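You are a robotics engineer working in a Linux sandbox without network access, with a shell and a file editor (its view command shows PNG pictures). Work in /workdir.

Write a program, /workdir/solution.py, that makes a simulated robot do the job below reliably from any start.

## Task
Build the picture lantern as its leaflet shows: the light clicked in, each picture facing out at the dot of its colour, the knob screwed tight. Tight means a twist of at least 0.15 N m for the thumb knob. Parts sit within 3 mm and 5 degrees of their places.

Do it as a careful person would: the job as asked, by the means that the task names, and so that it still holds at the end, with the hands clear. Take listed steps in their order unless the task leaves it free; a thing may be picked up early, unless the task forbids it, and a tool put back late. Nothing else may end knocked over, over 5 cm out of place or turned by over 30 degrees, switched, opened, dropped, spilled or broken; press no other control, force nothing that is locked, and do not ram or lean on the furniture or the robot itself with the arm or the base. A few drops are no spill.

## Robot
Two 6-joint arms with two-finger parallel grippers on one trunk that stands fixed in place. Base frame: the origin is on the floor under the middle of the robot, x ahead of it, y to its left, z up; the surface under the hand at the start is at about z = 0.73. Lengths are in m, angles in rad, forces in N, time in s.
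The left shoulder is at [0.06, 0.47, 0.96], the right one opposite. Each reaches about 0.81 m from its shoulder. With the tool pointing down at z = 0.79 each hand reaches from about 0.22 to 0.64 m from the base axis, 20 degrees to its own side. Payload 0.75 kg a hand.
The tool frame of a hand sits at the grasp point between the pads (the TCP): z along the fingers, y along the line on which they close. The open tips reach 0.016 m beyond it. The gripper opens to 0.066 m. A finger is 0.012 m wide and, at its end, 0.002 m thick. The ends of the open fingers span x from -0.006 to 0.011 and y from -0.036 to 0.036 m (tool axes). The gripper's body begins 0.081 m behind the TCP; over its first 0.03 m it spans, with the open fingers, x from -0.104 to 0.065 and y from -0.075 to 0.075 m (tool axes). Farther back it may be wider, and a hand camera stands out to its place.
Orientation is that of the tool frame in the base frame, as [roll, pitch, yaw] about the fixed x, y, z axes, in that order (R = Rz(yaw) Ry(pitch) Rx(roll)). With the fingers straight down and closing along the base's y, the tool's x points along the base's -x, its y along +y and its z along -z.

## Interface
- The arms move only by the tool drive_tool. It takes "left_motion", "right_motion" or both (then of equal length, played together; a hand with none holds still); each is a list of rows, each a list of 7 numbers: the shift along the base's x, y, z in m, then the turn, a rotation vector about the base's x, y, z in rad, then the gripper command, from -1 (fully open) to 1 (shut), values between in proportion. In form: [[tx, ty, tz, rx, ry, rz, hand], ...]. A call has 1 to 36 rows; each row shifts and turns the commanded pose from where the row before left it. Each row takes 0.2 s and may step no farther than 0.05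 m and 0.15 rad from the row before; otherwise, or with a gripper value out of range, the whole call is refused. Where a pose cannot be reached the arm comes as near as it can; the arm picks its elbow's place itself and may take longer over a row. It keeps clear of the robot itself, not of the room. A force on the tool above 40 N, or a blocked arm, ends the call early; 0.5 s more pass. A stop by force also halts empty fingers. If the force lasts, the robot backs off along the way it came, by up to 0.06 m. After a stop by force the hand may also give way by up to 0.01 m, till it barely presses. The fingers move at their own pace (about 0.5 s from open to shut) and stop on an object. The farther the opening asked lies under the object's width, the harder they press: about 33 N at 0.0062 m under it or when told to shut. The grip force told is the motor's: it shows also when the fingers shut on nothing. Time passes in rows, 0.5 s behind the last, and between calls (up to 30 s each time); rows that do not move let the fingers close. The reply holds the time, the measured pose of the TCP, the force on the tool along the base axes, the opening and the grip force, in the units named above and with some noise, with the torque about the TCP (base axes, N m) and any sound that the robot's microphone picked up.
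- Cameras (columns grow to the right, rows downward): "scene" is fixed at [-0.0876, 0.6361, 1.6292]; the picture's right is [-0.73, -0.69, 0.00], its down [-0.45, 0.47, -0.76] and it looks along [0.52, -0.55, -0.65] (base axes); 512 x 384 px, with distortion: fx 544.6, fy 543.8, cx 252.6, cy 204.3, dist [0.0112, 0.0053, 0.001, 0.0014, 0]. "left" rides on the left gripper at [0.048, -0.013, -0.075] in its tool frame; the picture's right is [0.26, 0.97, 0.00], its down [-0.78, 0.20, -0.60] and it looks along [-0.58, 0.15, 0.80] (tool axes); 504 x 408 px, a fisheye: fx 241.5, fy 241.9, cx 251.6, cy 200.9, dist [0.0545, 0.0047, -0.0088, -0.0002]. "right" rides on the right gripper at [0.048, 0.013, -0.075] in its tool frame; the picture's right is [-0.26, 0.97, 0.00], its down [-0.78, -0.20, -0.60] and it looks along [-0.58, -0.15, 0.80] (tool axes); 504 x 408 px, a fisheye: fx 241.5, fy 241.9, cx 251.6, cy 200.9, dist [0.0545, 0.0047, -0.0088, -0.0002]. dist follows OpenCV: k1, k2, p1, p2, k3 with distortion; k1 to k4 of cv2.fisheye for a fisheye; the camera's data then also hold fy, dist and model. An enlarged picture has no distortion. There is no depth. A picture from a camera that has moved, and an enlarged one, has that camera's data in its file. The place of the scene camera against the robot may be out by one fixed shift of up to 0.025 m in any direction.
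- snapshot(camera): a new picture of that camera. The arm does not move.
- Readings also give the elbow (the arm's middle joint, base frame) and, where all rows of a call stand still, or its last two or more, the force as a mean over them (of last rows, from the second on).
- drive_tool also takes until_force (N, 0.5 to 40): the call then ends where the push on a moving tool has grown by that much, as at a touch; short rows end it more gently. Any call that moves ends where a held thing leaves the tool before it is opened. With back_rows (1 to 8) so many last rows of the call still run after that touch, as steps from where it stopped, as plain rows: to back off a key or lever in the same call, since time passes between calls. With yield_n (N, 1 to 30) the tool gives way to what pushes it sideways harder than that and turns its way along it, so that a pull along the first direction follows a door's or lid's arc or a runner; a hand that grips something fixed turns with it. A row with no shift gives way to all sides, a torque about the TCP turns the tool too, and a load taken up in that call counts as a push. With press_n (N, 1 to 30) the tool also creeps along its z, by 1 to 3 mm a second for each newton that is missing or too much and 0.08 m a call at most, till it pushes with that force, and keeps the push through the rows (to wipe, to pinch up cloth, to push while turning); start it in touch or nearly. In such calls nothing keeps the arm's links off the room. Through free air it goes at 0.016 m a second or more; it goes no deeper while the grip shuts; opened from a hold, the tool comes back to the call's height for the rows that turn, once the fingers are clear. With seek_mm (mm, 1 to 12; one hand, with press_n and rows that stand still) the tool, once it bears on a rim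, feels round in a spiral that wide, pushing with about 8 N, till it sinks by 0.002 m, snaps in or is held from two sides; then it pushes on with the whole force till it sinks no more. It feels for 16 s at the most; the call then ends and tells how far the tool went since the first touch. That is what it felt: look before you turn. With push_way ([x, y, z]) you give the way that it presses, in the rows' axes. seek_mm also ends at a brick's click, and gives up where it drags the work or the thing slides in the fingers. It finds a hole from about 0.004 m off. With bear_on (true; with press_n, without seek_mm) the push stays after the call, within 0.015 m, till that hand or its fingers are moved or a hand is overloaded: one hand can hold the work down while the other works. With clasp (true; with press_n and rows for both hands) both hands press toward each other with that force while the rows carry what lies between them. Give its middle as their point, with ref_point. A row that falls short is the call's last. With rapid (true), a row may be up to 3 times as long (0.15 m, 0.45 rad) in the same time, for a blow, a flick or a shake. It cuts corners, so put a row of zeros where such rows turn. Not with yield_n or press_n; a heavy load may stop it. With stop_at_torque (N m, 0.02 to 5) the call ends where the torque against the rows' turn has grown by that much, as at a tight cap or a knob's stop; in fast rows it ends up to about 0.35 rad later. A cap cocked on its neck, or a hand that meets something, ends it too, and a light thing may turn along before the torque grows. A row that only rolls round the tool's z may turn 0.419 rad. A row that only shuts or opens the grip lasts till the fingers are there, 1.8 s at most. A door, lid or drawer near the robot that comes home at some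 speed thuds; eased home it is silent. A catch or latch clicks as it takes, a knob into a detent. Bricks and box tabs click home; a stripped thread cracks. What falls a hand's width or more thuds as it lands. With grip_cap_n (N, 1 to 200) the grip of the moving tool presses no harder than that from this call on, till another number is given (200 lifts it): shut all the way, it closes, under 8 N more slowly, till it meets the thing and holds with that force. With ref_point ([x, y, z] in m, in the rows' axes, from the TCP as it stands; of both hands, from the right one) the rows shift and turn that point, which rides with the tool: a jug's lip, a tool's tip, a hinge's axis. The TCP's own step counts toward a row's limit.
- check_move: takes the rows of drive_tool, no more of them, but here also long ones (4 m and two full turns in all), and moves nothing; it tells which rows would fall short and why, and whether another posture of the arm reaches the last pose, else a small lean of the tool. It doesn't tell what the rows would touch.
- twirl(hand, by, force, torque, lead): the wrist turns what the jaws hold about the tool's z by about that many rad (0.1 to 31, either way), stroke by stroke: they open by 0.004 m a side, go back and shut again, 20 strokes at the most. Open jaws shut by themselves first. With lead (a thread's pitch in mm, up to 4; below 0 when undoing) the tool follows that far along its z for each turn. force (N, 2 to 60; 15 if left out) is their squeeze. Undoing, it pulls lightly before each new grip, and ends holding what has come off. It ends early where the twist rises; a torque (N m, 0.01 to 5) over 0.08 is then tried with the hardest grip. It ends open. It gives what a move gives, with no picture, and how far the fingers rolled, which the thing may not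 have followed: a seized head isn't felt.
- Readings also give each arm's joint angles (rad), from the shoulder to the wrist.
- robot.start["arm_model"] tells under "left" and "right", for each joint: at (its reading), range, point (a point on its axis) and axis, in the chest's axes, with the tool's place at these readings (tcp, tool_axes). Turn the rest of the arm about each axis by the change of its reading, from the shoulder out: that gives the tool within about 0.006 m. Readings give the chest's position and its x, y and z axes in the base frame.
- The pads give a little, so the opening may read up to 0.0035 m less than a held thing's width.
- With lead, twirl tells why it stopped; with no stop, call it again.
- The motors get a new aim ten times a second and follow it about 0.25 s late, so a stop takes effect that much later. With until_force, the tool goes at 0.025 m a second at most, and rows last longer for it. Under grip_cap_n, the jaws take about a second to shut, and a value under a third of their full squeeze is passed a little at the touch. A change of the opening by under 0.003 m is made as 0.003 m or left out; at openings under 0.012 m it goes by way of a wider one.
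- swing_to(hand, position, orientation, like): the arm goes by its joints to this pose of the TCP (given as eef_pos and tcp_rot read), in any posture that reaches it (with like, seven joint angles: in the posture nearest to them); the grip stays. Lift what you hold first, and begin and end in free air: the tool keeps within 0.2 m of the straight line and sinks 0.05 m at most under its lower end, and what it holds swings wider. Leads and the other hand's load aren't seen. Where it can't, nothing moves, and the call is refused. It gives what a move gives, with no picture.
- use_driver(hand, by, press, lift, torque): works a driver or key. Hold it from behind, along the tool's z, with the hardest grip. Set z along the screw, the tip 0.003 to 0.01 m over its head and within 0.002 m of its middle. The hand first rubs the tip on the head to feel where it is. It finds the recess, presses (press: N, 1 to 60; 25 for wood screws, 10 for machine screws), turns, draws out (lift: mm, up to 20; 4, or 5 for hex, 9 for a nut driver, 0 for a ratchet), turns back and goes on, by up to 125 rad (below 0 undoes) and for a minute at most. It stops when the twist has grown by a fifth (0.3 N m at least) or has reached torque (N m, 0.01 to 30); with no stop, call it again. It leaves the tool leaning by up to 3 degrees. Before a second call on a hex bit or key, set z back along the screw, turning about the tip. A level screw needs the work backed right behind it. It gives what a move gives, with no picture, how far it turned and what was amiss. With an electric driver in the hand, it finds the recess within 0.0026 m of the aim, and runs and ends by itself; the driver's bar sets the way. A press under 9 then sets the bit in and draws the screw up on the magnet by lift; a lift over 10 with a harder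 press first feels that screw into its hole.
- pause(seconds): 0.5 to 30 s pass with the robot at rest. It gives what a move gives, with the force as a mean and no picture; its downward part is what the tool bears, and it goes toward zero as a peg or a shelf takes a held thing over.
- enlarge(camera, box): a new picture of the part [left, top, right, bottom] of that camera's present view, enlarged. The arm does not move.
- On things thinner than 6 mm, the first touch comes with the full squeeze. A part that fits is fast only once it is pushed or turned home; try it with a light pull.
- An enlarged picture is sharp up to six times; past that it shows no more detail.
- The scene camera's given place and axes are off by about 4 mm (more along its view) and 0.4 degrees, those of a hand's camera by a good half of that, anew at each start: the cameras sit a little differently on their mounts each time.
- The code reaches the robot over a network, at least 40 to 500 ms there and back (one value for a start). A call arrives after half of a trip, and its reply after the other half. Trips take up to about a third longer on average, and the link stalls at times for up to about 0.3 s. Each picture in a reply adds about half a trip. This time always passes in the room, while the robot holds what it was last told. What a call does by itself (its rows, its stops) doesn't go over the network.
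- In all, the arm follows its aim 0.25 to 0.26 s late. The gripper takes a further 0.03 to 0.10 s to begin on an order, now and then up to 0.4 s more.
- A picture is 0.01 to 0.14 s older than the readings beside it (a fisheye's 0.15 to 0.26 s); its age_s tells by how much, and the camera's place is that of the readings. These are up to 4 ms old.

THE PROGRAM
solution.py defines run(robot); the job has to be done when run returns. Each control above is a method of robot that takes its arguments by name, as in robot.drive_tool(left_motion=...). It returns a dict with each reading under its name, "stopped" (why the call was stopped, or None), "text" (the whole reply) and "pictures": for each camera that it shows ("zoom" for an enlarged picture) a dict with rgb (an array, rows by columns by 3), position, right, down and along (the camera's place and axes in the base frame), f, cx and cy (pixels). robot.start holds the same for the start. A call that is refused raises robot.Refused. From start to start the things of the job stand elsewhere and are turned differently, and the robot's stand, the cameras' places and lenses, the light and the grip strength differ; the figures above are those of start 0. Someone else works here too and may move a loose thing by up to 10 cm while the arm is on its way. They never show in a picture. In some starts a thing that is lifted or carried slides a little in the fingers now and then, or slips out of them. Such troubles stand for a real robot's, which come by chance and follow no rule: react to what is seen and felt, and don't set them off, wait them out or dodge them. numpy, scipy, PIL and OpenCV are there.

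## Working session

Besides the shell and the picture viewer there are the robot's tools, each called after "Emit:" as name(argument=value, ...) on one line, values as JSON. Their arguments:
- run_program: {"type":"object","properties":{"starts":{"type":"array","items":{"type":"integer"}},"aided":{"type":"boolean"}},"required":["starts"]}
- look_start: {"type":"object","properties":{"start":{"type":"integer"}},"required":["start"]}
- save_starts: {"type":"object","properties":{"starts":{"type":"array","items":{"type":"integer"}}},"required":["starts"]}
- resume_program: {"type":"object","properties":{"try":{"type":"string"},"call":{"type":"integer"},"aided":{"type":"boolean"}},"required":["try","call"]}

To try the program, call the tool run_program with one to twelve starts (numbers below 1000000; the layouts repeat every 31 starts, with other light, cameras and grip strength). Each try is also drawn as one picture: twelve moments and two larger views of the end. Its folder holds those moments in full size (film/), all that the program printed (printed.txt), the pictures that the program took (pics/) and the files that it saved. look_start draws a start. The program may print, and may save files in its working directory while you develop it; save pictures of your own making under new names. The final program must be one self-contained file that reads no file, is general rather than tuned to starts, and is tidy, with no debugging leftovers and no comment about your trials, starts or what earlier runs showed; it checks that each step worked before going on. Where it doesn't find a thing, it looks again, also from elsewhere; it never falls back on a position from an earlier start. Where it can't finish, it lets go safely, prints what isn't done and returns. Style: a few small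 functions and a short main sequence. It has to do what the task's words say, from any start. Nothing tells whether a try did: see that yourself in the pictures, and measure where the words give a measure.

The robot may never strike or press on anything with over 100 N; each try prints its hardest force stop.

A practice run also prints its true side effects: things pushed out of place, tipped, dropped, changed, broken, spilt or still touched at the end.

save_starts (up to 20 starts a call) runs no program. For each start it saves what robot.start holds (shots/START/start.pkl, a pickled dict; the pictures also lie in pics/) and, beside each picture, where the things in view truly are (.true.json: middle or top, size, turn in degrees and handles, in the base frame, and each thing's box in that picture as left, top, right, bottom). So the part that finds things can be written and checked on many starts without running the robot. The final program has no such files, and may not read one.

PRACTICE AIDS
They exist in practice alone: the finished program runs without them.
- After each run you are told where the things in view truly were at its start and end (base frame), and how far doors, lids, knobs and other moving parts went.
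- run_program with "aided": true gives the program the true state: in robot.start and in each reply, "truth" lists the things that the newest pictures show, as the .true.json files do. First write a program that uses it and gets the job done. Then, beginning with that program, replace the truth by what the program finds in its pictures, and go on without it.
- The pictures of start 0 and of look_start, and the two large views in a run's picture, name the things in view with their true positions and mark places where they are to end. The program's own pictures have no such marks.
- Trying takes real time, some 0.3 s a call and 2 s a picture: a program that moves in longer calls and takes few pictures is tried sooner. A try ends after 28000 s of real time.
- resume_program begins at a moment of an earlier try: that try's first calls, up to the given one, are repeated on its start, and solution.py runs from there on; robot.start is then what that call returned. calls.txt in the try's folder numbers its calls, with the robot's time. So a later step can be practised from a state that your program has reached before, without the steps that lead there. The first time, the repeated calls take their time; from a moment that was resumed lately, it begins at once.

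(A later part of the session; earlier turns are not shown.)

Emit:
run_program(starts=[138,135,136,137,139,140,141,142,143,144,145,146])

```text
start 138: the program ran to its end; ended at 2791 s after 1645 calls; force stops 0; side effects: none; picture: runs/062_start138/film.png
truly, at the start (base frame, m): lantern base middle [0.598, 0.037, 0.743], turned 159.0 degrees; corner post middle [0.49, 0.375, 0.79], turned -90.0 degrees; corner post middle [0.49, 0.315, 0.79], turned -90.0 degrees; corner post middle [0.49, 0.255, 0.79], turned -90.0 degrees; corner post middle [0.49, 0.195, 0.79], turned -90.0 degrees; blue picture panel middle [0.632, 0.345, 0.779], turned -90.0 degrees; orange picture panel middle [0.56, 0.345, 0.779], turned -90.0 degrees; green picture panel middle [0.56, 0.225, 0.779], turned -90.0 degrees; purple picture panel middle [0.632, 0.225, 0.779], turned -90.0 degrees; light globe middle [0.439, -0.037, 0.751], turned -116.0 degrees; ceiling plate middle [0.626, -0.167, 0.772], turned -6.0 degrees; lantern roof middle [0.638, -0.375, 0.764], turned 8.0 degrees; light module middle [0.511, -0.415, 0.747], turned 82.0 degrees; thumb knob middle [0.41, -0.119, 0.739], turned -89.0 degrees; lantern roof board middle [0.561, -0.233, 0.738], turned -92.0 degrees
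truly, at the end (base frame, m): lantern base middle [0.294, 0.027, 0.743], turned 162.0 degrees; corner post middle [0.353, 0.056, 0.799], turned -108.0 degrees; corner post middle [0.324, -0.031, 0.799], turned -108.0 degrees; corner post middle [0.236, -0.002, 0.799], turned 162.0 degrees; corner post middle [0.265, 0.085, 0.799], turned -108.0 degrees; blue picture panel middle [0.309, 0.071, 0.8], turned 162.0 degrees; orange picture panel middle [0.251, 0.042, 0.8], turned -108.0 degrees; green picture panel middle [0.28, -0.017, 0.8], turned -18.0 degrees; purple picture panel middle [0.338, 0.012, 0.8], turned 72.0 degrees; light globe middle [0.294, 0.027, 0.791], turned -140.0 degrees; ceiling plate middle [0.295, 0.027, 0.871], turned 72.0 degrees; lantern roof middle [0.295, 0.027, 0.871], turned 69.0 degrees; light module middle [0.294, 0.027, 0.76], turned 150.0 degrees; thumb knob middle [0.295, 0.027, 0.897], turned -91.0 degrees; lantern wall board middle [0.545, 0.304, 0.738], turned -97.0 degrees; lantern roof board middle [0.561, -0.233, 0.738], turned -92.0 degrees
trouble: the left arm can't get there
trouble: the panel doesn't sit right
the lantern is built

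start 135: the program ran to its end; ended at 1732 s after 1162 calls; force stops 0; side effects: none; picture: runs/062_start135/film.png
truly, at the start (base frame, m): lantern base middle [0.603, 0.12, 0.743], turned 166.0 degrees; corner post middle [0.49, 0.475, 0.79], turned -90.0 degrees; corner post middle [0.49, 0.415, 0.79], turned -90.0 degrees; corner post middle [0.49, 0.355, 0.79], turned -90.0 degrees; corner post middle [0.49, 0.295, 0.79], turned -90.0 degrees; blue picture panel middle [0.633, 0.445, 0.779], turned -90.0 degrees; orange picture panel middle [0.56, 0.445, 0.779], turned -90.0 degrees; green picture panel middle [0.56, 0.325, 0.779], turned -90.0 degrees; purple picture panel middle [0.633, 0.325, 0.779], turned -90.0 degrees; light globe middle [0.474, -0.149, 0.768], turned -101.0 degrees; ceiling plate middle [0.605, -0.066, 0.772], turned -91.0 degrees; lantern roof middle [0.65, -0.227, 0.764], turned -120.0 degrees; light module middle [0.497, -0.314, 0.747], turned -68.0 degrees; thumb knob middle [0.423, -0.096, 0.739], turned 156.0 degrees; lantern roof board middle [0.564, -0.14, 0.738], turned -91.0 degrees; lantern wall board middle [0.56, 0.385, 0.738], turned -90.0 degrees
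truly, at the end (base frame, m): lantern base middle [0.288, 0.029, 0.743], turned 167.0 degrees; corner post middle [0.343, 0.064, 0.799], turned -103.0 degrees; corner post middle [0.322, -0.026, 0.799], turned 167.0 degrees; corner post middle [0.233, -0.005, 0.799], turned 167.0 degrees; corner post middle [0.253, 0.084, 0.799], turned 168.0 degrees; blue picture panel middle [0.299, 0.074, 0.8], turned 167.0 degrees; orange picture panel middle [0.243, 0.039, 0.8], turned -104.0 degrees; green picture panel middle [0.277, -0.015, 0.8], turned -13.0 degrees; purple picture panel middle [0.332, 0.019, 0.8], turned 76.0 degrees; light globe middle [0.288, 0.029, 0.791], turned -70.0 degrees; ceiling plate middle [0.288, 0.029, 0.871], turned -104.0 degrees; lantern roof middle [0.288, 0.03, 0.871], turned -104.0 degrees; light module middle [0.288, 0.029, 0.76], turned -60.0 degrees; thumb knob middle [0.288, 0.029, 0.897], turned 174.0 degrees; yellow t-shirt middle [0.434, -0.628, 0.768], its own corners (two of the hem, then the upper outer ends) [[0.418, -0.648, 0.735], [0.427, -0.597, 0.736], [0.398, -0.544, 0.735], [0.485, -0.674, 0.735]], the middle of its top edge [0.43, -0.602, 0.804], 18% lying open; lantern wall board middle [0.538, 0.37, 0.738], turned -83.0 degrees
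the lantern is built

start 136: the program ran to its end; ended at 1797 s after 1211 calls; force stops 0; side effects: none; picture: runs/062_start136/film.png
truly, at the start (base frame, m): lantern base middle [0.49, -0.031, 0.743], turned -27.0 degrees; corner post middle [0.49, 0.325, 0.79], turned -90.0 degrees; corner post middle [0.49, 0.265, 0.79], turned -90.0 degrees; corner post middle [0.49, 0.205, 0.79], turned -90.0 degrees; corner post middle [0.49, 0.145, 0.79], turned -90.0 degrees; blue picture panel middle [0.633, 0.295, 0.779], turned -90.0 degrees; orange picture panel middle [0.56, 0.295, 0.779], turned -90.0 degrees; green picture panel middle [0.56, 0.175, 0.779], turned -90.0 degrees; purple picture panel middle [0.633, 0.175, 0.779], turned -90.0 degrees; light globe middle [0.417, -0.211, 0.751], turned 2.0 degrees; ceiling plate middle [0.6, -0.22, 0.772], turned -90.0 degrees; lantern roof middle [0.682, -0.378, 0.762], turned 80.0 degrees; light module middle [0.49, -0.385, 0.752], turned 180.0 degrees; thumb knob middle [0.514, -0.243, 0.756], turned -81.0 degrees; lantern roof board middle [0.56, -0.295, 0.738], turned -90.0 degrees
truly, at the end (base frame, m): lantern base middle [0.288, 0.015, 0.743], turned -28.0 degrees; corner post middle [0.351, 0.034, 0.799], turned -117.0 degrees; corner post middle [0.308, -0.047, 0.799], turned 153.0 degrees; corner post middle [0.226, -0.005, 0.799], turned -117.0 degrees; corner post middle [0.269, 0.077, 0.799], turned -118.0 degrees; blue picture panel middle [0.267, -0.026, 0.8], turned -28.0 degrees; orange picture panel middle [0.33, -0.006, 0.8], turned 62.0 degrees; green picture panel middle [0.311, 0.055, 0.8], turned 153.0 degrees; purple picture panel middle [0.248,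 0.036, 0.8], turned -117.0 degrees; light globe middle [0.289, 0.015, 0.791], turned 28.0 degrees; ceiling plate middle [0.289, 0.015, 0.871], turned -28.0 degrees; lantern roof middle [0.289, 0.015, 0.871], turned 149.0 degrees; light module middle [0.288, 0.015, 0.76], turned -135.0 degrees; thumb knob middle [0.289, 0.015, 0.897], turned -57.0 degrees; lantern wall board middle [0.549, 0.259, 0.738], turned -100.0 degrees; lantern roof board middle [0.559, -0.295, 0.738], turned -90.0 degrees
trouble: stopped in row 2 (left hand): the held thing left the tool; the commanded pose is now the measured one
trouble: stopped in row 4 (right hand): the held thing left the tool; the commanded pose is now the measured one
the lantern is built

start 137: the program ran to its end; ended at 2580 s after 1499 calls; force stops 0; side effects: none; picture: runs/062_start137/film.png
truly, at the start (base frame, m): lantern base middle [0.59, 0.046, 0.743], turned 92.0 degrees; corner post middle [0.49, 0.375, 0.79], turned -90.0 degrees; corner post middle [0.49, 0.315, 0.79], turned -90.0 degrees; corner post middle [0.49, 0.255, 0.79], turned -90.0 degrees; corner post middle [0.49, 0.195, 0.79], turned -90.0 degrees; blue picture panel middle [0.633, 0.345, 0.779], turned -90.0 degrees; orange picture panel middle [0.56, 0.345, 0.779], turned -90.0 degrees; green picture panel middle [0.56, 0.225, 0.779], turned -90.0 degrees; purple picture panel middle [0.633, 0.225, 0.779], turned -90.0 degrees; light globe middle [0.292, -0.222, 0.749], turned 85.0 degrees; ceiling plate middle [0.591, -0.175, 0.772], turned -89.0 degrees; lantern roof middle [0.652, -0.402, 0.762], turned 67.0 degrees; light module middle [0.484, -0.342, 0.752], turned -179.0 degrees; thumb knob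 middle [0.433, -0.056, 0.739], turned 135.0 degrees; lantern roof board middle [0.553, -0.251, 0.738], turned -89.0 degrees
truly, at the end (base frame, m): lantern base middle [0.296, 0.027, 0.743], turned 94.0 degrees; corner post middle [0.345, -0.016, 0.799], turned -175.0 degrees; corner post middle [0.253, -0.022, 0.799], turned -176.0 degrees; corner post middle [0.247, 0.069, 0.799], turned -176.0 degrees; corner post middle [0.339, 0.075, 0.799], turned -176.0 degrees; blue picture panel middle [0.342, 0.03, 0.8], turned 94.0 degrees; orange picture panel middle [0.293, 0.073, 0.8], turned -176.0 degrees; green picture panel middle [0.25, 0.024, 0.8], turned -86.0 degrees; purple picture panel middle [0.299, -0.02, 0.8], turned 4.0 degrees; light globe middle [0.296, 0.027, 0.791], turned 178.0 degrees; ceiling plate middle [0.296, 0.027, 0.871], turned 4.0 degrees; lantern roof middle [0.296, 0.027, 0.871], turned -179.0 degrees; light module middle [0.296, 0.027, 0.761], turned -141.0 degrees; thumb knob middle [0.296, 0.027, 0.897], turned 146.0 degrees; lantern wall board middle [0.547, 0.303, 0.738], turned -96.0 degrees; lantern roof board middle [0.553, -0.251, 0.738], turned -89.0 degrees
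the lantern is built

start 139: the program ran to its end; ended at 1254 s after 870 calls; force stops 0; side effects: none; picture: runs/062_start139/film.png
truly, at the start (base frame, m): lantern base middle [0.59, 0.029, 0.743], turned -82.0 degrees; corner post middle [0.501, 0.371, 0.79], turned -95.0 degrees; corner post middle [0.496, 0.311, 0.79], turned -95.0 degrees; corner post middle [0.491, 0.252, 0.79], turned -95.0 degrees; corner post middle [0.487, 0.192, 0.79], turned -95.0 degrees; blue picture panel middle [0.641, 0.33, 0.779], turned -95.0 degrees; orange picture panel middle [0.569, 0.336, 0.779], turned -95.0 degrees; green picture panel middle [0.559, 0.216, 0.779], turned -95.0 degrees; purple picture panel middle [0.631, 0.21, 0.779], turned -95.0 degrees; light globe middle [0.423, -0.035, 0.751], turned 161.0 degrees; ceiling plate middle [0.556, -0.176, 0.772], turned 141.0 degrees; lantern roof middle [0.611, -0.362, 0.764], turned -149.0 degrees; light module middle [0.49, -0.335, 0.752], turned 180.0 degrees; thumb knob middle [0.422, -0.235, 0.739], turned 12.0 degrees; lantern roof board middle [0.56, -0.245, 0.738], turned -90.0 degrees
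truly, at the end (base frame, m): lantern base middle [0.299, 0.031, 0.743], turned -82.0 degrees; corner post middle [0.351, -0.008, 0.799], turned -171.0 degrees; corner post middle [0.26, -0.021, 0.799], turned -171.0 degrees; corner post middle [0.247, 0.07, 0.799], turned -172.0 degrees; corner post middle [0.338, 0.083, 0.799], turned -172.0 degrees; blue picture panel middle [0.253, 0.025, 0.8], turned -82.0 degrees; orange picture panel middle [0.491, 0.385, 0.748], turned -102.0 degrees; green picture panel middle [0.344, 0.038, 0.8], turned 98.0 degrees; purple picture panel middle [0.292, 0.077, 0.8], turned -172.0 degrees; light globe middle [0.298, 0.03, 0.791], turned -168.0 degrees; ceiling plate middle [0.556, -0.176, 0.772], turned 141.0 degrees; lantern roof middle [0.611, -0.362, 0.764], turned -149.0 degrees; light module middle [0.299, 0.031, 0.761], turned -137.0 degrees; thumb knob middle [0.422, -0.235, 0.739], turned 12.0 degrees; lantern wall board middle [0.549, 0.298, 0.738], turned -101.0 degrees; lantern roof board middle [0.56, -0.245, 0.738], turned -90.0 degrees
trouble: stopped in row 7 (left hand): the held thing left the tool; the commanded pose is now the measured one
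trouble: can't make out how the panel lies
trouble: can't make out how the panel lies
trouble: can't make out how the panel lies
trouble: can't make out how the panel lies
not done: panel 4, ceiling plate, roof, knob

start 140: the program ran to its end; ended at 1815 s after 1222 calls; force stops 0; side effects: none; picture: runs/062_start140/film.png
truly, at the start (base frame, m): lantern base middle [0.602, 0.104, 0.743], turned -77.0 degrees; corner post middle [0.49, 0.425, 0.79], turned -90.0 degrees; corner post middle [0.49, 0.365, 0.79], turned -90.0 degrees; corner post middle [0.49, 0.305, 0.79], turned -90.0 degrees; corner post middle [0.49, 0.245, 0.79], turned -90.0 degrees; blue picture panel middle [0.632, 0.395, 0.779], turned -90.0 degrees; orange picture panel middle [0.56, 0.395, 0.779], turned -90.0 degrees; green picture panel middle [0.56, 0.275, 0.779], turned -90.0 degrees; purple picture panel middle [0.632, 0.275, 0.779], turned -90.0 degrees; light globe middle [0.421, -0.024, 0.751], turned 175.0 degrees; ceiling plate middle [0.6, -0.12, 0.772], turned -90.0 degrees; lantern roof middle [0.6, -0.27, 0.764], turned -90.0 degrees; light module middle [0.49, -0.285, 0.752], turned 180.0 degrees; thumb knob middle [0.452, -0.094, 0.756], turned 55.0 degrees; lantern wall board middle [0.56, 0.335, 0.738], turned -90.0 degrees; lantern roof board middle [0.56, -0.195, 0.738], turned -90.0 degrees
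truly, at the end (base frame, m): lantern base middle [0.296, 0.031, 0.743], turned -77.0 degrees; corner post middle [0.351, -0.004, 0.799], turned -167.0 degrees; corner post middle [0.261, -0.024, 0.799], turned -166.0 degrees; corner post middle [0.24, 0.065, 0.799], turned -167.0 degrees; corner post middle [0.33, 0.086, 0.799], turned -167.0 degrees; blue picture panel middle [0.251, 0.021, 0.8], turned -78.0 degrees; orange picture panel middle [0.306, -0.014, 0.8], turned 12.0 degrees; green picture panel middle [0.34, 0.041, 0.8], turned 102.0 degrees; purple picture panel middle [0.286, 0.076, 0.8], turned -168.0 degrees; light globe middle [0.296, 0.031, 0.791], turned 162.0 degrees; ceiling plate middle [0.296, 0.031, 0.871], turned 13.0 degrees; lantern roof middle [0.296, 0.03, 0.871], turned 12.0 degrees; light module middle [0.296, 0.031, 0.761], turned -153.0 degrees; thumb knob middle [0.296, 0.031, 0.897], turned -59.0 degrees; lantern wall board middle [0.539, 0.338, 0.738], turned -90.0 degrees; yellow t-shirt middle [0.434, -0.678, 0.768], its own corners (two of the hem, then the upper outer ends) [[0.419, -0.698, 0.735], [0.427, -0.647, 0.736], [0.398, -0.594, 0.735], [0.485, -0.724, 0.735]], the middle of its top edge [0.43, -0.652, 0.804], 18% lying open
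the lantern is built

start 141: the program ran to its end; ended at 2526 s after 1448 calls; force stops 0; side effects: none; picture: runs/062_start141/film.png
truly, at the start (base frame, m): lantern base middle [0.607, 0.08, 0.743], turned 18.0 degrees; corner post middle [0.54, 0.425, 0.79], turned -90.0 degrees; corner post middle [0.54, 0.365, 0.79], turned -90.0 degrees; corner post middle [0.54, 0.305, 0.79], turned -90.0 degrees; corner post middle [0.54, 0.245, 0.79], turned -90.0 degrees; blue picture panel middle [0.683, 0.395, 0.779], turned -90.0 degrees; orange picture panel middle [0.61, 0.395, 0.779], turned -90.0 degrees; green picture panel middle [0.61, 0.275, 0.779], turned -90.0 degrees; purple picture panel middle [0.683, 0.275, 0.779], turned -90.0 degrees; light globe middle [0.518, -0.136, 0.768], turned 176.0 degrees; ceiling plate middle [0.684, -0.135, 0.772], turned 88.0 degrees; lantern roof middle [0.652, -0.37, 0.759], turned -113.0 degrees; light module middle [0.496, -0.362, 0.747], turned 75.0 degrees; thumb knob middle [0.484, -0.076, 0.746], turned 17.0 degrees; lantern roof board middle [0.61, -0.195, 0.738], turned -90.0 degrees
truly, at the end (base frame, m): lantern base middle [0.296, 0.027, 0.743], turned 19.0 degrees; corner post middle [0.354, -0.002, 0.799], turned -161.0 degrees; corner post middle [0.267, -0.032, 0.799], turned -161.0 degrees; corner post middle [0.238, 0.055, 0.799], turned -161.0 degrees; corner post middle [0.325, 0.085, 0.799], turned -161.0 degrees; blue picture panel middle [0.311, -0.017, 0.8], turned 18.0 degrees; orange picture panel middle [0.34, 0.041, 0.8], turned 108.0 degrees; green picture panel middle [0.282, 0.07, 0.8], turned -162.0 degrees; purple picture panel middle [0.252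, 0.012, 0.8], turned -72.0 degrees; light globe middle [0.296, 0.027, 0.791], turned -159.0 degrees; ceiling plate middle [0.296, 0.027, 0.871], turned -160.0 degrees; lantern roof middle [0.296, 0.026, 0.871], turned 17.0 degrees; light module middle [0.296, 0.027, 0.761], turned 121.0 degrees; thumb knob middle [0.296, 0.027, 0.897], turned 127.0 degrees; lantern wall board middle [0.59, 0.336, 0.738], turned -86.0 degrees; yellow t-shirt middle [0.484, -0.678, 0.768], its own corners (two of the hem, then the upper outer ends) [[0.468, -0.698, 0.735], [0.477, -0.647, 0.736], [0.448, -0.594, 0.735], [0.535, -0.724, 0.735]], the middle of its top edge [0.48, -0.652, 0.804], 18% lying open
trouble: stopped in row 4 (right hand): the held thing left the tool; the commanded pose is now the measured one
the lantern is built

start 142: the program ran to its end; ended at 2349 s after 1210 calls; force stops 0; side effects: none; picture: runs/062_start142/film.png
truly, at the start (base frame, m): lantern base middle [0.597, 0.133, 0.743], turned 95.0 degrees; corner post middle [0.49, 0.475, 0.79], turned -90.0 degrees; corner post middle [0.49, 0.415, 0.79], turned -90.0 degrees; corner post middle [0.49, 0.355, 0.79], turned -90.0 degrees; corner post middle [0.49, 0.295, 0.79], turned -90.0 degrees; blue picture panel middle [0.633, 0.445, 0.779], turned -90.0 degrees; orange picture panel middle [0.56, 0.445, 0.779], turned -90.0 degrees; green picture panel middle [0.56, 0.325, 0.779], turned -90.0 degrees; purple picture panel middle [0.633, 0.325, 0.779], turned -90.0 degrees; light globe middle [0.418, 0.035, 0.751], turned 28.0 degrees; ceiling plate middle [0.62, -0.115, 0.772], turned 12.0 degrees; lantern roof middle [0.613, -0.272, 0.764], turned 169.0 degrees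; light module middle [0.473, -0.225, 0.752], turned 178.0 degrees; thumb knob middle [0.5, -0.047, 0.756], turned 133.0 degrees; lantern roof board middle [0.546, -0.138, 0.738], turned -92.0 degrees
truly, at the end (base frame, m): lantern base middle [0.293, 0.03, 0.743], turned 99.0 degrees; corner post middle [0.345, -0.008, 0.799], turned -171.0 degrees; corner post middle [0.255, -0.022, 0.799], turned -171.0 degrees; corner post middle [0.241, 0.069, 0.799], turned -171.0 degrees; corner post middle [0.331, 0.083, 0.799], turned -171.0 degrees; blue picture panel middle [0.339, 0.038, 0.8], turned 98.0 degrees; orange picture panel middle [0.286, 0.076, 0.8], turned -171.0 degrees; green picture panel middle [0.248, 0.023, 0.8], turned -81.0 degrees; purple picture panel middle [0.299, -0.015, 0.8], turned 9.0 degrees; light globe middle [0.294, 0.03, 0.791], turned -160.0 degrees; ceiling plate middle [0.293, 0.03, 0.871], turned 99.0 degrees; lantern roof middle [0.292, 0.03, 0.871], turned -82.0 degrees; light module middle [0.293, 0.03, 0.761], turned -143.0 degrees; thumb knob middle [0.293, 0.03, 0.897], turned -136.0 degrees; yellow t-shirt middle [0.434, -0.628, 0.768], its own corners (two of the hem, then the upper outer ends) [[0.418, -0.648, 0.735], [0.427, -0.597, 0.736], [0.398, -0.544, 0.735], [0.485, -0.674, 0.735]], the middle of its top edge [0.43, -0.602, 0.804], 18% lying open; press basket middle [0.43, -0.62, 0.757], turned -90.0 degrees
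trouble: the base isn't where it was
the lantern is built

start 143: the program ran to its end; ended at 1963 s after 1318 calls; force stops 0; side effects: none; picture: runs/062_start143/film.png
truly, at the start (base frame, m): lantern base middle [0.568, 0.1, 0.743], turned -85.0 degrees; corner post middle [0.49, 0.475, 0.79], turned -90.0 degrees; corner post middle [0.49, 0.415, 0.79], turned -90.0 degrees; corner post middle [0.49, 0.355, 0.79], turned -90.0 degrees; corner post middle [0.49, 0.295, 0.79], turned -90.0 degrees; blue picture panel middle [0.632, 0.445, 0.779], turned -90.0 degrees; orange picture panel middle [0.56, 0.445, 0.779], turned -90.0 degrees; green picture panel middle [0.56, 0.325, 0.779], turned -90.0 degrees; purple picture panel middle [0.632, 0.325, 0.779], turned -90.0 degrees; light globe middle [0.461, -0.123, 0.768], turned -37.0 degrees; ceiling plate middle [0.6, -0.07, 0.772], turned -90.0 degrees; lantern roof middle [0.565, -0.276, 0.764], turned -67.0 degrees; light module middle [0.445, -0.314, 0.747], turned -76.0 degrees; thumb knob middle [0.414, 0.0, 0.739], turned -53.0 degrees; lantern roof board middle [0.56, -0.145, 0.738], turned -90.0 degrees
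truly, at the end (base frame, m): lantern base middle [0.281, 0.032, 0.743], turned -86.0 degrees; corner post middle [0.33, -0.01, 0.799], turned -175.0 degrees; corner post middle [0.238, -0.017, 0.799], turned -176.0 degrees; corner post middle [0.232, 0.075, 0.799], turned -176.0 degrees; corner post middle [0.324, 0.082, 0.799], turned -175.0 degrees; blue picture panel middle [0.235, 0.03, 0.8], turned -86.0 degrees; orange picture panel middle [0.283, -0.013, 0.8], turned 4.0 degrees; green picture panel middle [0.327, 0.036, 0.8], turned 94.0 degrees; purple picture panel middle [0.278, 0.078, 0.8], turned -176.0 degrees; light globe middle [0.281, 0.032, 0.791], turned -4.0 degrees; ceiling plate middle [0.281, 0.033, 0.871], turned 4.0 degrees; lantern roof middle [0.281, 0.033, 0.871], turned 4.0 degrees; light module middle [0.281, 0.032, 0.76], turned -29.0 degrees; thumb knob middle [0.281, 0.033, 0.897], turned 175.0 degrees; yellow t-shirt middle [0.434, -0.628, 0.768], its own corners (two of the hem, then the upper outer ends) [[0.419, -0.648, 0.735], [0.427, -0.597, 0.736], [0.398, -0.544, 0.735], [0.485, -0.674, 0.735]], the middle of its top edge [0.43, -0.602, 0.804], 18% lying open; press basket middle [0.43, -0.62, 0.757], turned -90.0 degrees
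the lantern is built

start 144: the program ran to its end; ended at 2441 s after 1601 calls; force stops 0; side effects: none; picture: runs/062_start144/film.png
truly, at the start (base frame, m): lantern base middle [0.588, 0.128, 0.743], turned -150.0 degrees; corner post middle [0.54, 0.475, 0.79], turned -90.0 degrees; corner post middle [0.54, 0.415, 0.79], turned -90.0 degrees; corner post middle [0.54, 0.355, 0.79], turned -90.0 degrees; corner post middle [0.54, 0.295, 0.79], turned -90.0 degrees; blue picture panel middle [0.683, 0.445, 0.779], turned -90.0 degrees; orange picture panel middle [0.61, 0.445, 0.779], turned -90.0 degrees; green picture panel middle [0.61, 0.325, 0.779], turned -90.0 degrees; purple picture panel middle [0.683, 0.325, 0.779], turned -90.0 degrees; light globe middle [0.368, -0.133, 0.749], turned -94.0 degrees; ceiling plate middle [0.649, -0.083, 0.772], turned -172.0 degrees; lantern roof middle [0.697, -0.273, 0.764], turned 141.0 degrees; light module middle [0.54, -0.235, 0.752], turned 180.0 degrees; thumb knob middle [0.458, -0.076, 0.739], turned 110.0 degrees
truly, at the end (base frame, m): lantern base middle [0.292, 0.038, 0.743], turned -148.0 degrees; corner post middle [0.355, 0.022, 0.799], turned -149.0 degrees; corner post middle [0.277, -0.026, 0.799], turned -148.0 degrees; corner post middle [0.229, 0.053, 0.799], turned -148.0 degrees; corner post middle [0.307, 0.101, 0.799], turned -148.0 degrees; blue picture panel middle [0.268, 0.078, 0.8], turned -148.0 degrees; orange picture panel middle [0.253, 0.014, 0.8], turned -58.0 degrees; green picture panel middle [0.316, -0.002, 0.8], turned 32.0 degrees; purple picture panel middle [0.332, 0.062, 0.8], turned 122.0 degrees; light globe middle [0.292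, 0.038, 0.791], turned 146.0 degrees; ceiling plate middle [0.292, 0.038, 0.871], turned -148.0 degrees; lantern roof middle [0.292, 0.038, 0.871], turned 119.0 degrees; light module middle [0.292, 0.038, 0.76], turned -140.0 degrees; thumb knob middle [0.292, 0.038, 0.897], turned -55.0 degrees; yellow t-shirt middle [0.484, -0.628, 0.768], its own corners (two of the hem, then the upper outer ends) [[0.468, -0.648, 0.735], [0.477, -0.597, 0.736], [0.448, -0.544, 0.735], [0.535, -0.674, 0.735]], the middle of its top edge [0.48, -0.602, 0.804], 18% lying open; press basket middle [0.48, -0.62, 0.757], turned -90.0 degrees
trouble: the globe isn't where it was
the lantern is built

start 145: the program ran to its end; ended at 2331 s after 1268 calls; force stops 0; side effects: none; picture: runs/062_start145/film.png
truly, at the start (base frame, m): lantern base middle [0.592, 0.136, 0.743], turned -114.0 degrees; corner post middle [0.49, 0.475, 0.79], turned -90.0 degrees; corner post middle [0.49, 0.415, 0.79], turned -90.0 degrees; corner post middle [0.49, 0.355, 0.79], turned -90.0 degrees; corner post middle [0.49, 0.295, 0.79], turned -90.0 degrees; blue picture panel middle [0.633, 0.445, 0.779], turned -90.0 degrees; orange picture panel middle [0.56, 0.445, 0.779], turned -90.0 degrees; green picture panel middle [0.56, 0.325, 0.779], turned -90.0 degrees; purple picture panel middle [0.633, 0.325, 0.779], turned -90.0 degrees; light globe middle [0.429, 0.07, 0.751], turned 26.0 degrees; ceiling plate middle [0.625, -0.067, 0.772], turned 56.0 degrees; lantern roof middle [0.6, -0.22, 0.764], turned -90.0 degrees; light module middle [0.549, -0.319, 0.747], turned -94.0 degrees; thumb knob middle [0.434, -0.156, 0.746], turned -60.0 degrees; lantern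 wall board middle [0.56, 0.385, 0.738], turned -90.0 degrees; lantern roof board middle [0.56, -0.145, 0.738], turned -90.0 degrees
truly, at the end (base frame, m): lantern base middle [0.295, 0.03, 0.743], turned -112.0 degrees; corner post middle [0.355, 0.055, 0.799], turned -112.0 degrees; corner post middle [0.32, -0.03, 0.799], turned -112.0 degrees; corner post middle [0.235, 0.005, 0.799], turned 158.0 degrees; corner post middle [0.27, 0.09, 0.799], turned -112.0 degrees; blue picture panel middle [0.253, 0.048, 0.8], turned -113.0 degrees; orange picture panel middle [0.278, -0.012, 0.8], turned -23.0 degrees; green picture panel middle [0.337, 0.012, 0.8], turned 67.0 degrees; purple picture panel middle [0.313, 0.073, 0.8], turned 157.0 degrees; light globe middle [0.294, 0.03, 0.791], turned 89.0 degrees; ceiling plate middle [0.295, 0.03, 0.871], turned -23.0 degrees; lantern roof middle [0.295, 0.03, 0.871], turned -22.0 degrees; light module middle [0.295, 0.03, 0.761], turned -60.0 degrees; thumb knob middle [0.295, 0.03, 0.897], turned 168.0 degrees; yellow t-shirt middle [0.434, -0.628, 0.768], its own corners (two of the hem, then the upper outer ends) [[0.418, -0.648, 0.735], [0.427, -0.597, 0.736], [0.398, -0.544, 0.735], [0.485, -0.674, 0.735]], the middle of its top edge [0.43, -0.602, 0.804], 18% lying open; lantern wall board middle [0.54, 0.364, 0.738], turned -84.0 degrees
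the lantern is built

start 146: the program ran to its end; ended at 2061 s after 1233 calls; force stops 0; side effects: none; picture: runs/062_start146/film.png
truly, at the start (base frame, m): lantern base middle [0.589, 0.037, 0.743], turned -164.0 degrees; corner post middle [0.49, 0.375, 0.79], turned -90.0 degrees; corner post middle [0.49, 0.315, 0.79], turned -90.0 degrees; corner post middle [0.49, 0.255, 0.79], turned -90.0 degrees; corner post middle [0.49, 0.195, 0.79], turned -90.0 degrees; blue picture panel middle [0.633, 0.345, 0.779], turned -90.0 degrees; orange picture panel middle [0.56, 0.345, 0.779], turned -90.0 degrees; green picture panel middle [0.56, 0.225, 0.779], turned -90.0 degrees; purple picture panel middle [0.633, 0.225, 0.779], turned -90.0 degrees; light globe middle [0.428, -0.078, 0.751], turned 55.0 degrees; ceiling plate middle [0.6, -0.184, 0.772], turned -92.0 degrees; lantern roof middle [0.631, -0.422, 0.761], turned 133.0 degrees; light module middle [0.484, -0.345, 0.752], turned 178.0 degrees; thumb knob middle [0.477, -0.211, 0.756], turned 55.0 degrees; lantern roof board middle [0.558, -0.257, 0.738], turned -92.0 degrees; lantern wall board middle [0.56, 0.285, 0.738], turned -90.0 degrees
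truly, at the end (base frame, m): lantern base middle [0.296, 0.03, 0.743], turned -163.0 degrees; corner post middle [0.354, 0.0, 0.799], turned -162.0 degrees; corner post middle [0.266, -0.028, 0.799], turned -162.0 degrees; corner post middle [0.239, 0.06, 0.799], turned -162.0 degrees; corner post middle [0.327, 0.087, 0.799], turned -162.0 degrees; blue picture panel middle [0.282, 0.074, 0.8], turned -162.0 degrees; orange picture panel middle [0.252, 0.016, 0.8], turned -73.0 degrees; green picture panel middle [0.31, -0.015, 0.8], turned 17.0 degrees; purple picture panel middle [0.34, 0.043, 0.8], turned 107.0 degrees; light globe middle [0.297, 0.03, 0.791], turned 59.0 degrees; ceiling plate middle [0.297, 0.029, 0.871], turned 18.0 degrees; lantern roof middle [0.297, 0.029, 0.871], turned -76.0 degrees; light module middle [0.296, 0.03, 0.761], turned -131.0 degrees; thumb knob middle [0.297, 0.029, 0.897], turned 82.0 degrees; lantern wall board middle [0.544, 0.307, 0.738], turned -97.0 degrees; lantern roof board middle [0.558, -0.257, 0.738], turned -92.0 degrees
the lantern is built
```

```bash
cd /workdir; grep -l "how the panel lies" runs/*/printed.txt runs/*/log.txt 2>/dev/null | cut -d/ -f2 | sort -u | tr '\n' ' '; echo; grep -c "held thing left" runs/05[2-9]*/printed.txt runs/06*/printed.txt runs/048*/printed.txt | grep -v ":0" | tr '\n' ' '; echo; for f in $(grep -l "held thing left" runs/*/log.txt); do echo $f $(grep "plan \|STOPPED.*held thing" $f | grep -B1 "STOPPED" | grep -v "^--" | awk '{print ($3=="plan")?$4"@"$2:"slip@"$2}'); done; ls runs/062_start139/pics/*.png | sort -V | tail -32 | awk -F/ '{printf "%s ",$NF}'
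```

```text
048_start35 048_start62 062_start139 
runs/055_start104/printed.txt:1 runs/055_start95/printed.txt:1 runs/057_start20/printed.txt:3 runs/057_start30/printed.txt:1 runs/062_start136/printed.txt:2 runs/062_start139/printed.txt:1 runs/062_start141/printed.txt:1 runs/048_start35/printed.txt:1 
runs/048_start35/log.txt panel@775s slip@805s
runs/048_start75/log.txt knob@1284s slip@1735s slip@1760s slip@1775s slip@1803s slip@2173s
runs/052_start78/log.txt knob@1785s slip@2336s
runs/055_start100/log.txt knob@1714s slip@2133s
runs/055_start104/log.txt post@500s slip@527s
runs/055_start95/log.txt knob@1349s slip@1373s
801_zoom.png 802_zoom.png 814_left.png 815_zoom.png 819_zoom.png 820_zoom.png 823_zoom.png 825_zoom.png 836_zoom.png 839_zoom.png 842_zoom.png 846_zoom.png 850_zoom.png 852_zoom.png 858_zoom.png 861_zoom.png 869_zoom.png 872_zoom.png 875_zoom.png 879_zoom.png 884_zoom.png 887_zoom.png 890_zoom.png 893_zoom.png 898_zoom.png 901_zoom.png 904_zoom.png 907_zoom.png 913_zoom.png 916_zoom.png 919_zoom.png 922_zoom.png 
```

View /workdir/runs/062_start139/film.png

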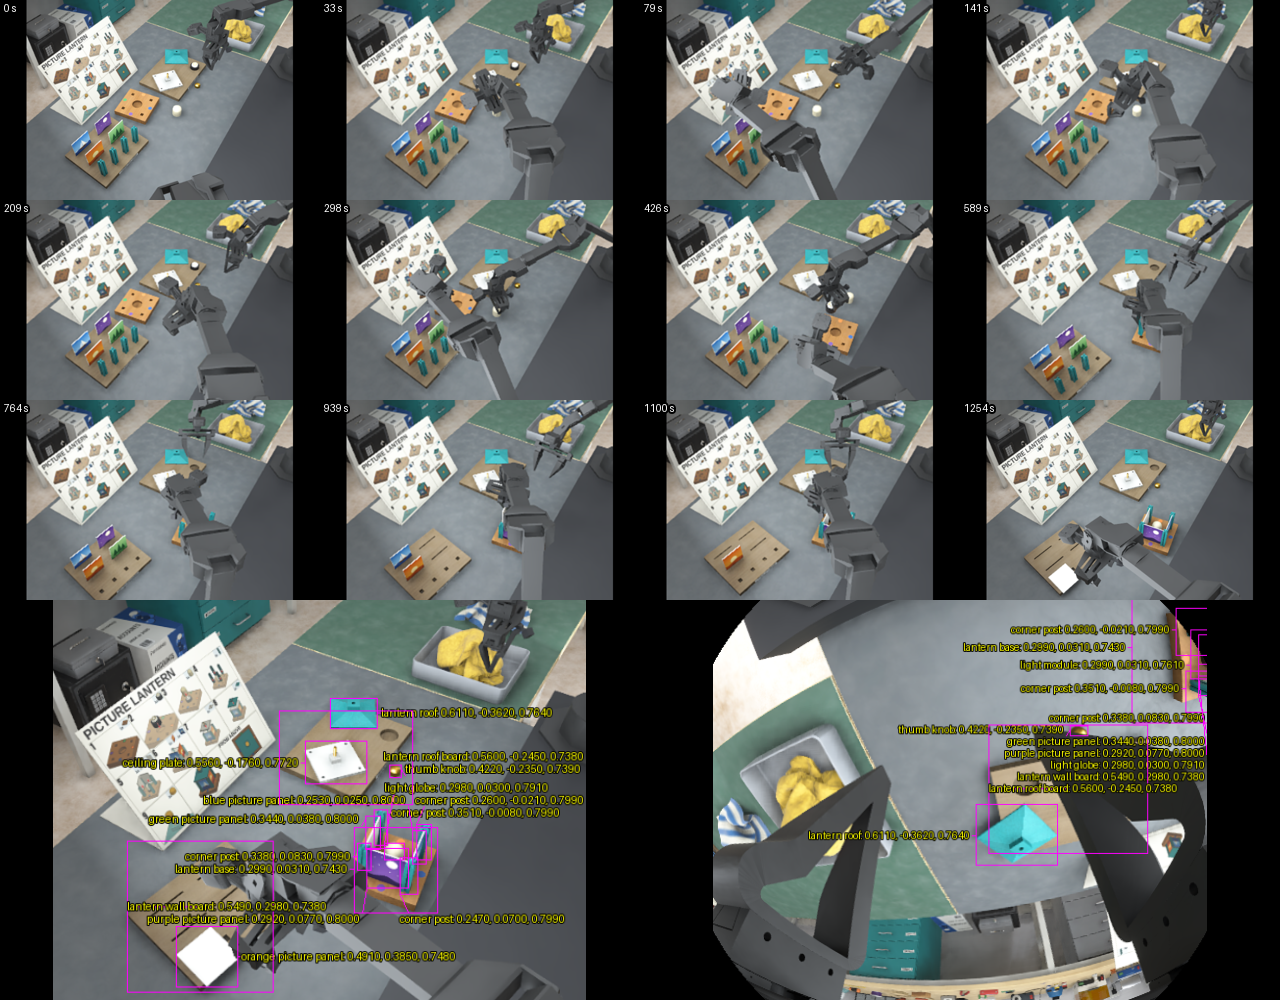

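```bash
cd /workdir && md5sum solution.py tmp/final_v4.py runs/062_start146/solution.py && python3 -m py_compile solution.py && grep -n "^import\|^from" solution.py && grep -nE "DEV|pickle|truth|[^._a-z]open\(|note_|[^.]log\(" solution.py; grep -n "#" solution.py | cut -c1-130
```

```text
bae64af4ed89723bb193745472d31765  solution.py
bae64af4ed89723bb193745472d31765  tmp/final_v4.py
bae64af4ed89723bb193745472d31765  runs/062_start146/solution.py
2:import collections
3:import contextlib
4:import functools
5:import itertools
7:import cv2
8:import numpy as np
9:from scipy.optimize import least_squares
10:from scipy.spatial import ConvexHull
11:from scipy.spatial.transform import Rotation
674:    def open(self, opening, force=200):
13:# ---------------------------------------------------------------- geometry
71:# ---------------------------------------------------------------- shapes (given in mm)
268:# ---------------------------------------------------------------- pictures and shape fitting
459:# ---------------------------------------------------------------- arms
709:# ---------------------------------------------------------------- what is known of the parts
721:# how many turns about z look alike; the tilts it may rest in; where it is gripped, its width there, the greatest lean of the 
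731:# size of a patch (mm), and its least and greatest redness, yellowness and brightness
826:# ---------------------------------------------------------------- the bench: finding things and getting about
1064:# ---------------------------------------------------------------- taking and placing
1228:# ---------------------------------------------------------------- seating parts on the base
1230:# height of a seated part's foot over the base's underside, and how far it slides home (mm)
1482:# ---------------------------------------------------------------- screwing the knob
1651:# ---------------------------------------------------------------- the steps of the job
1793:# ---------------------------------------------------------------- the job
```

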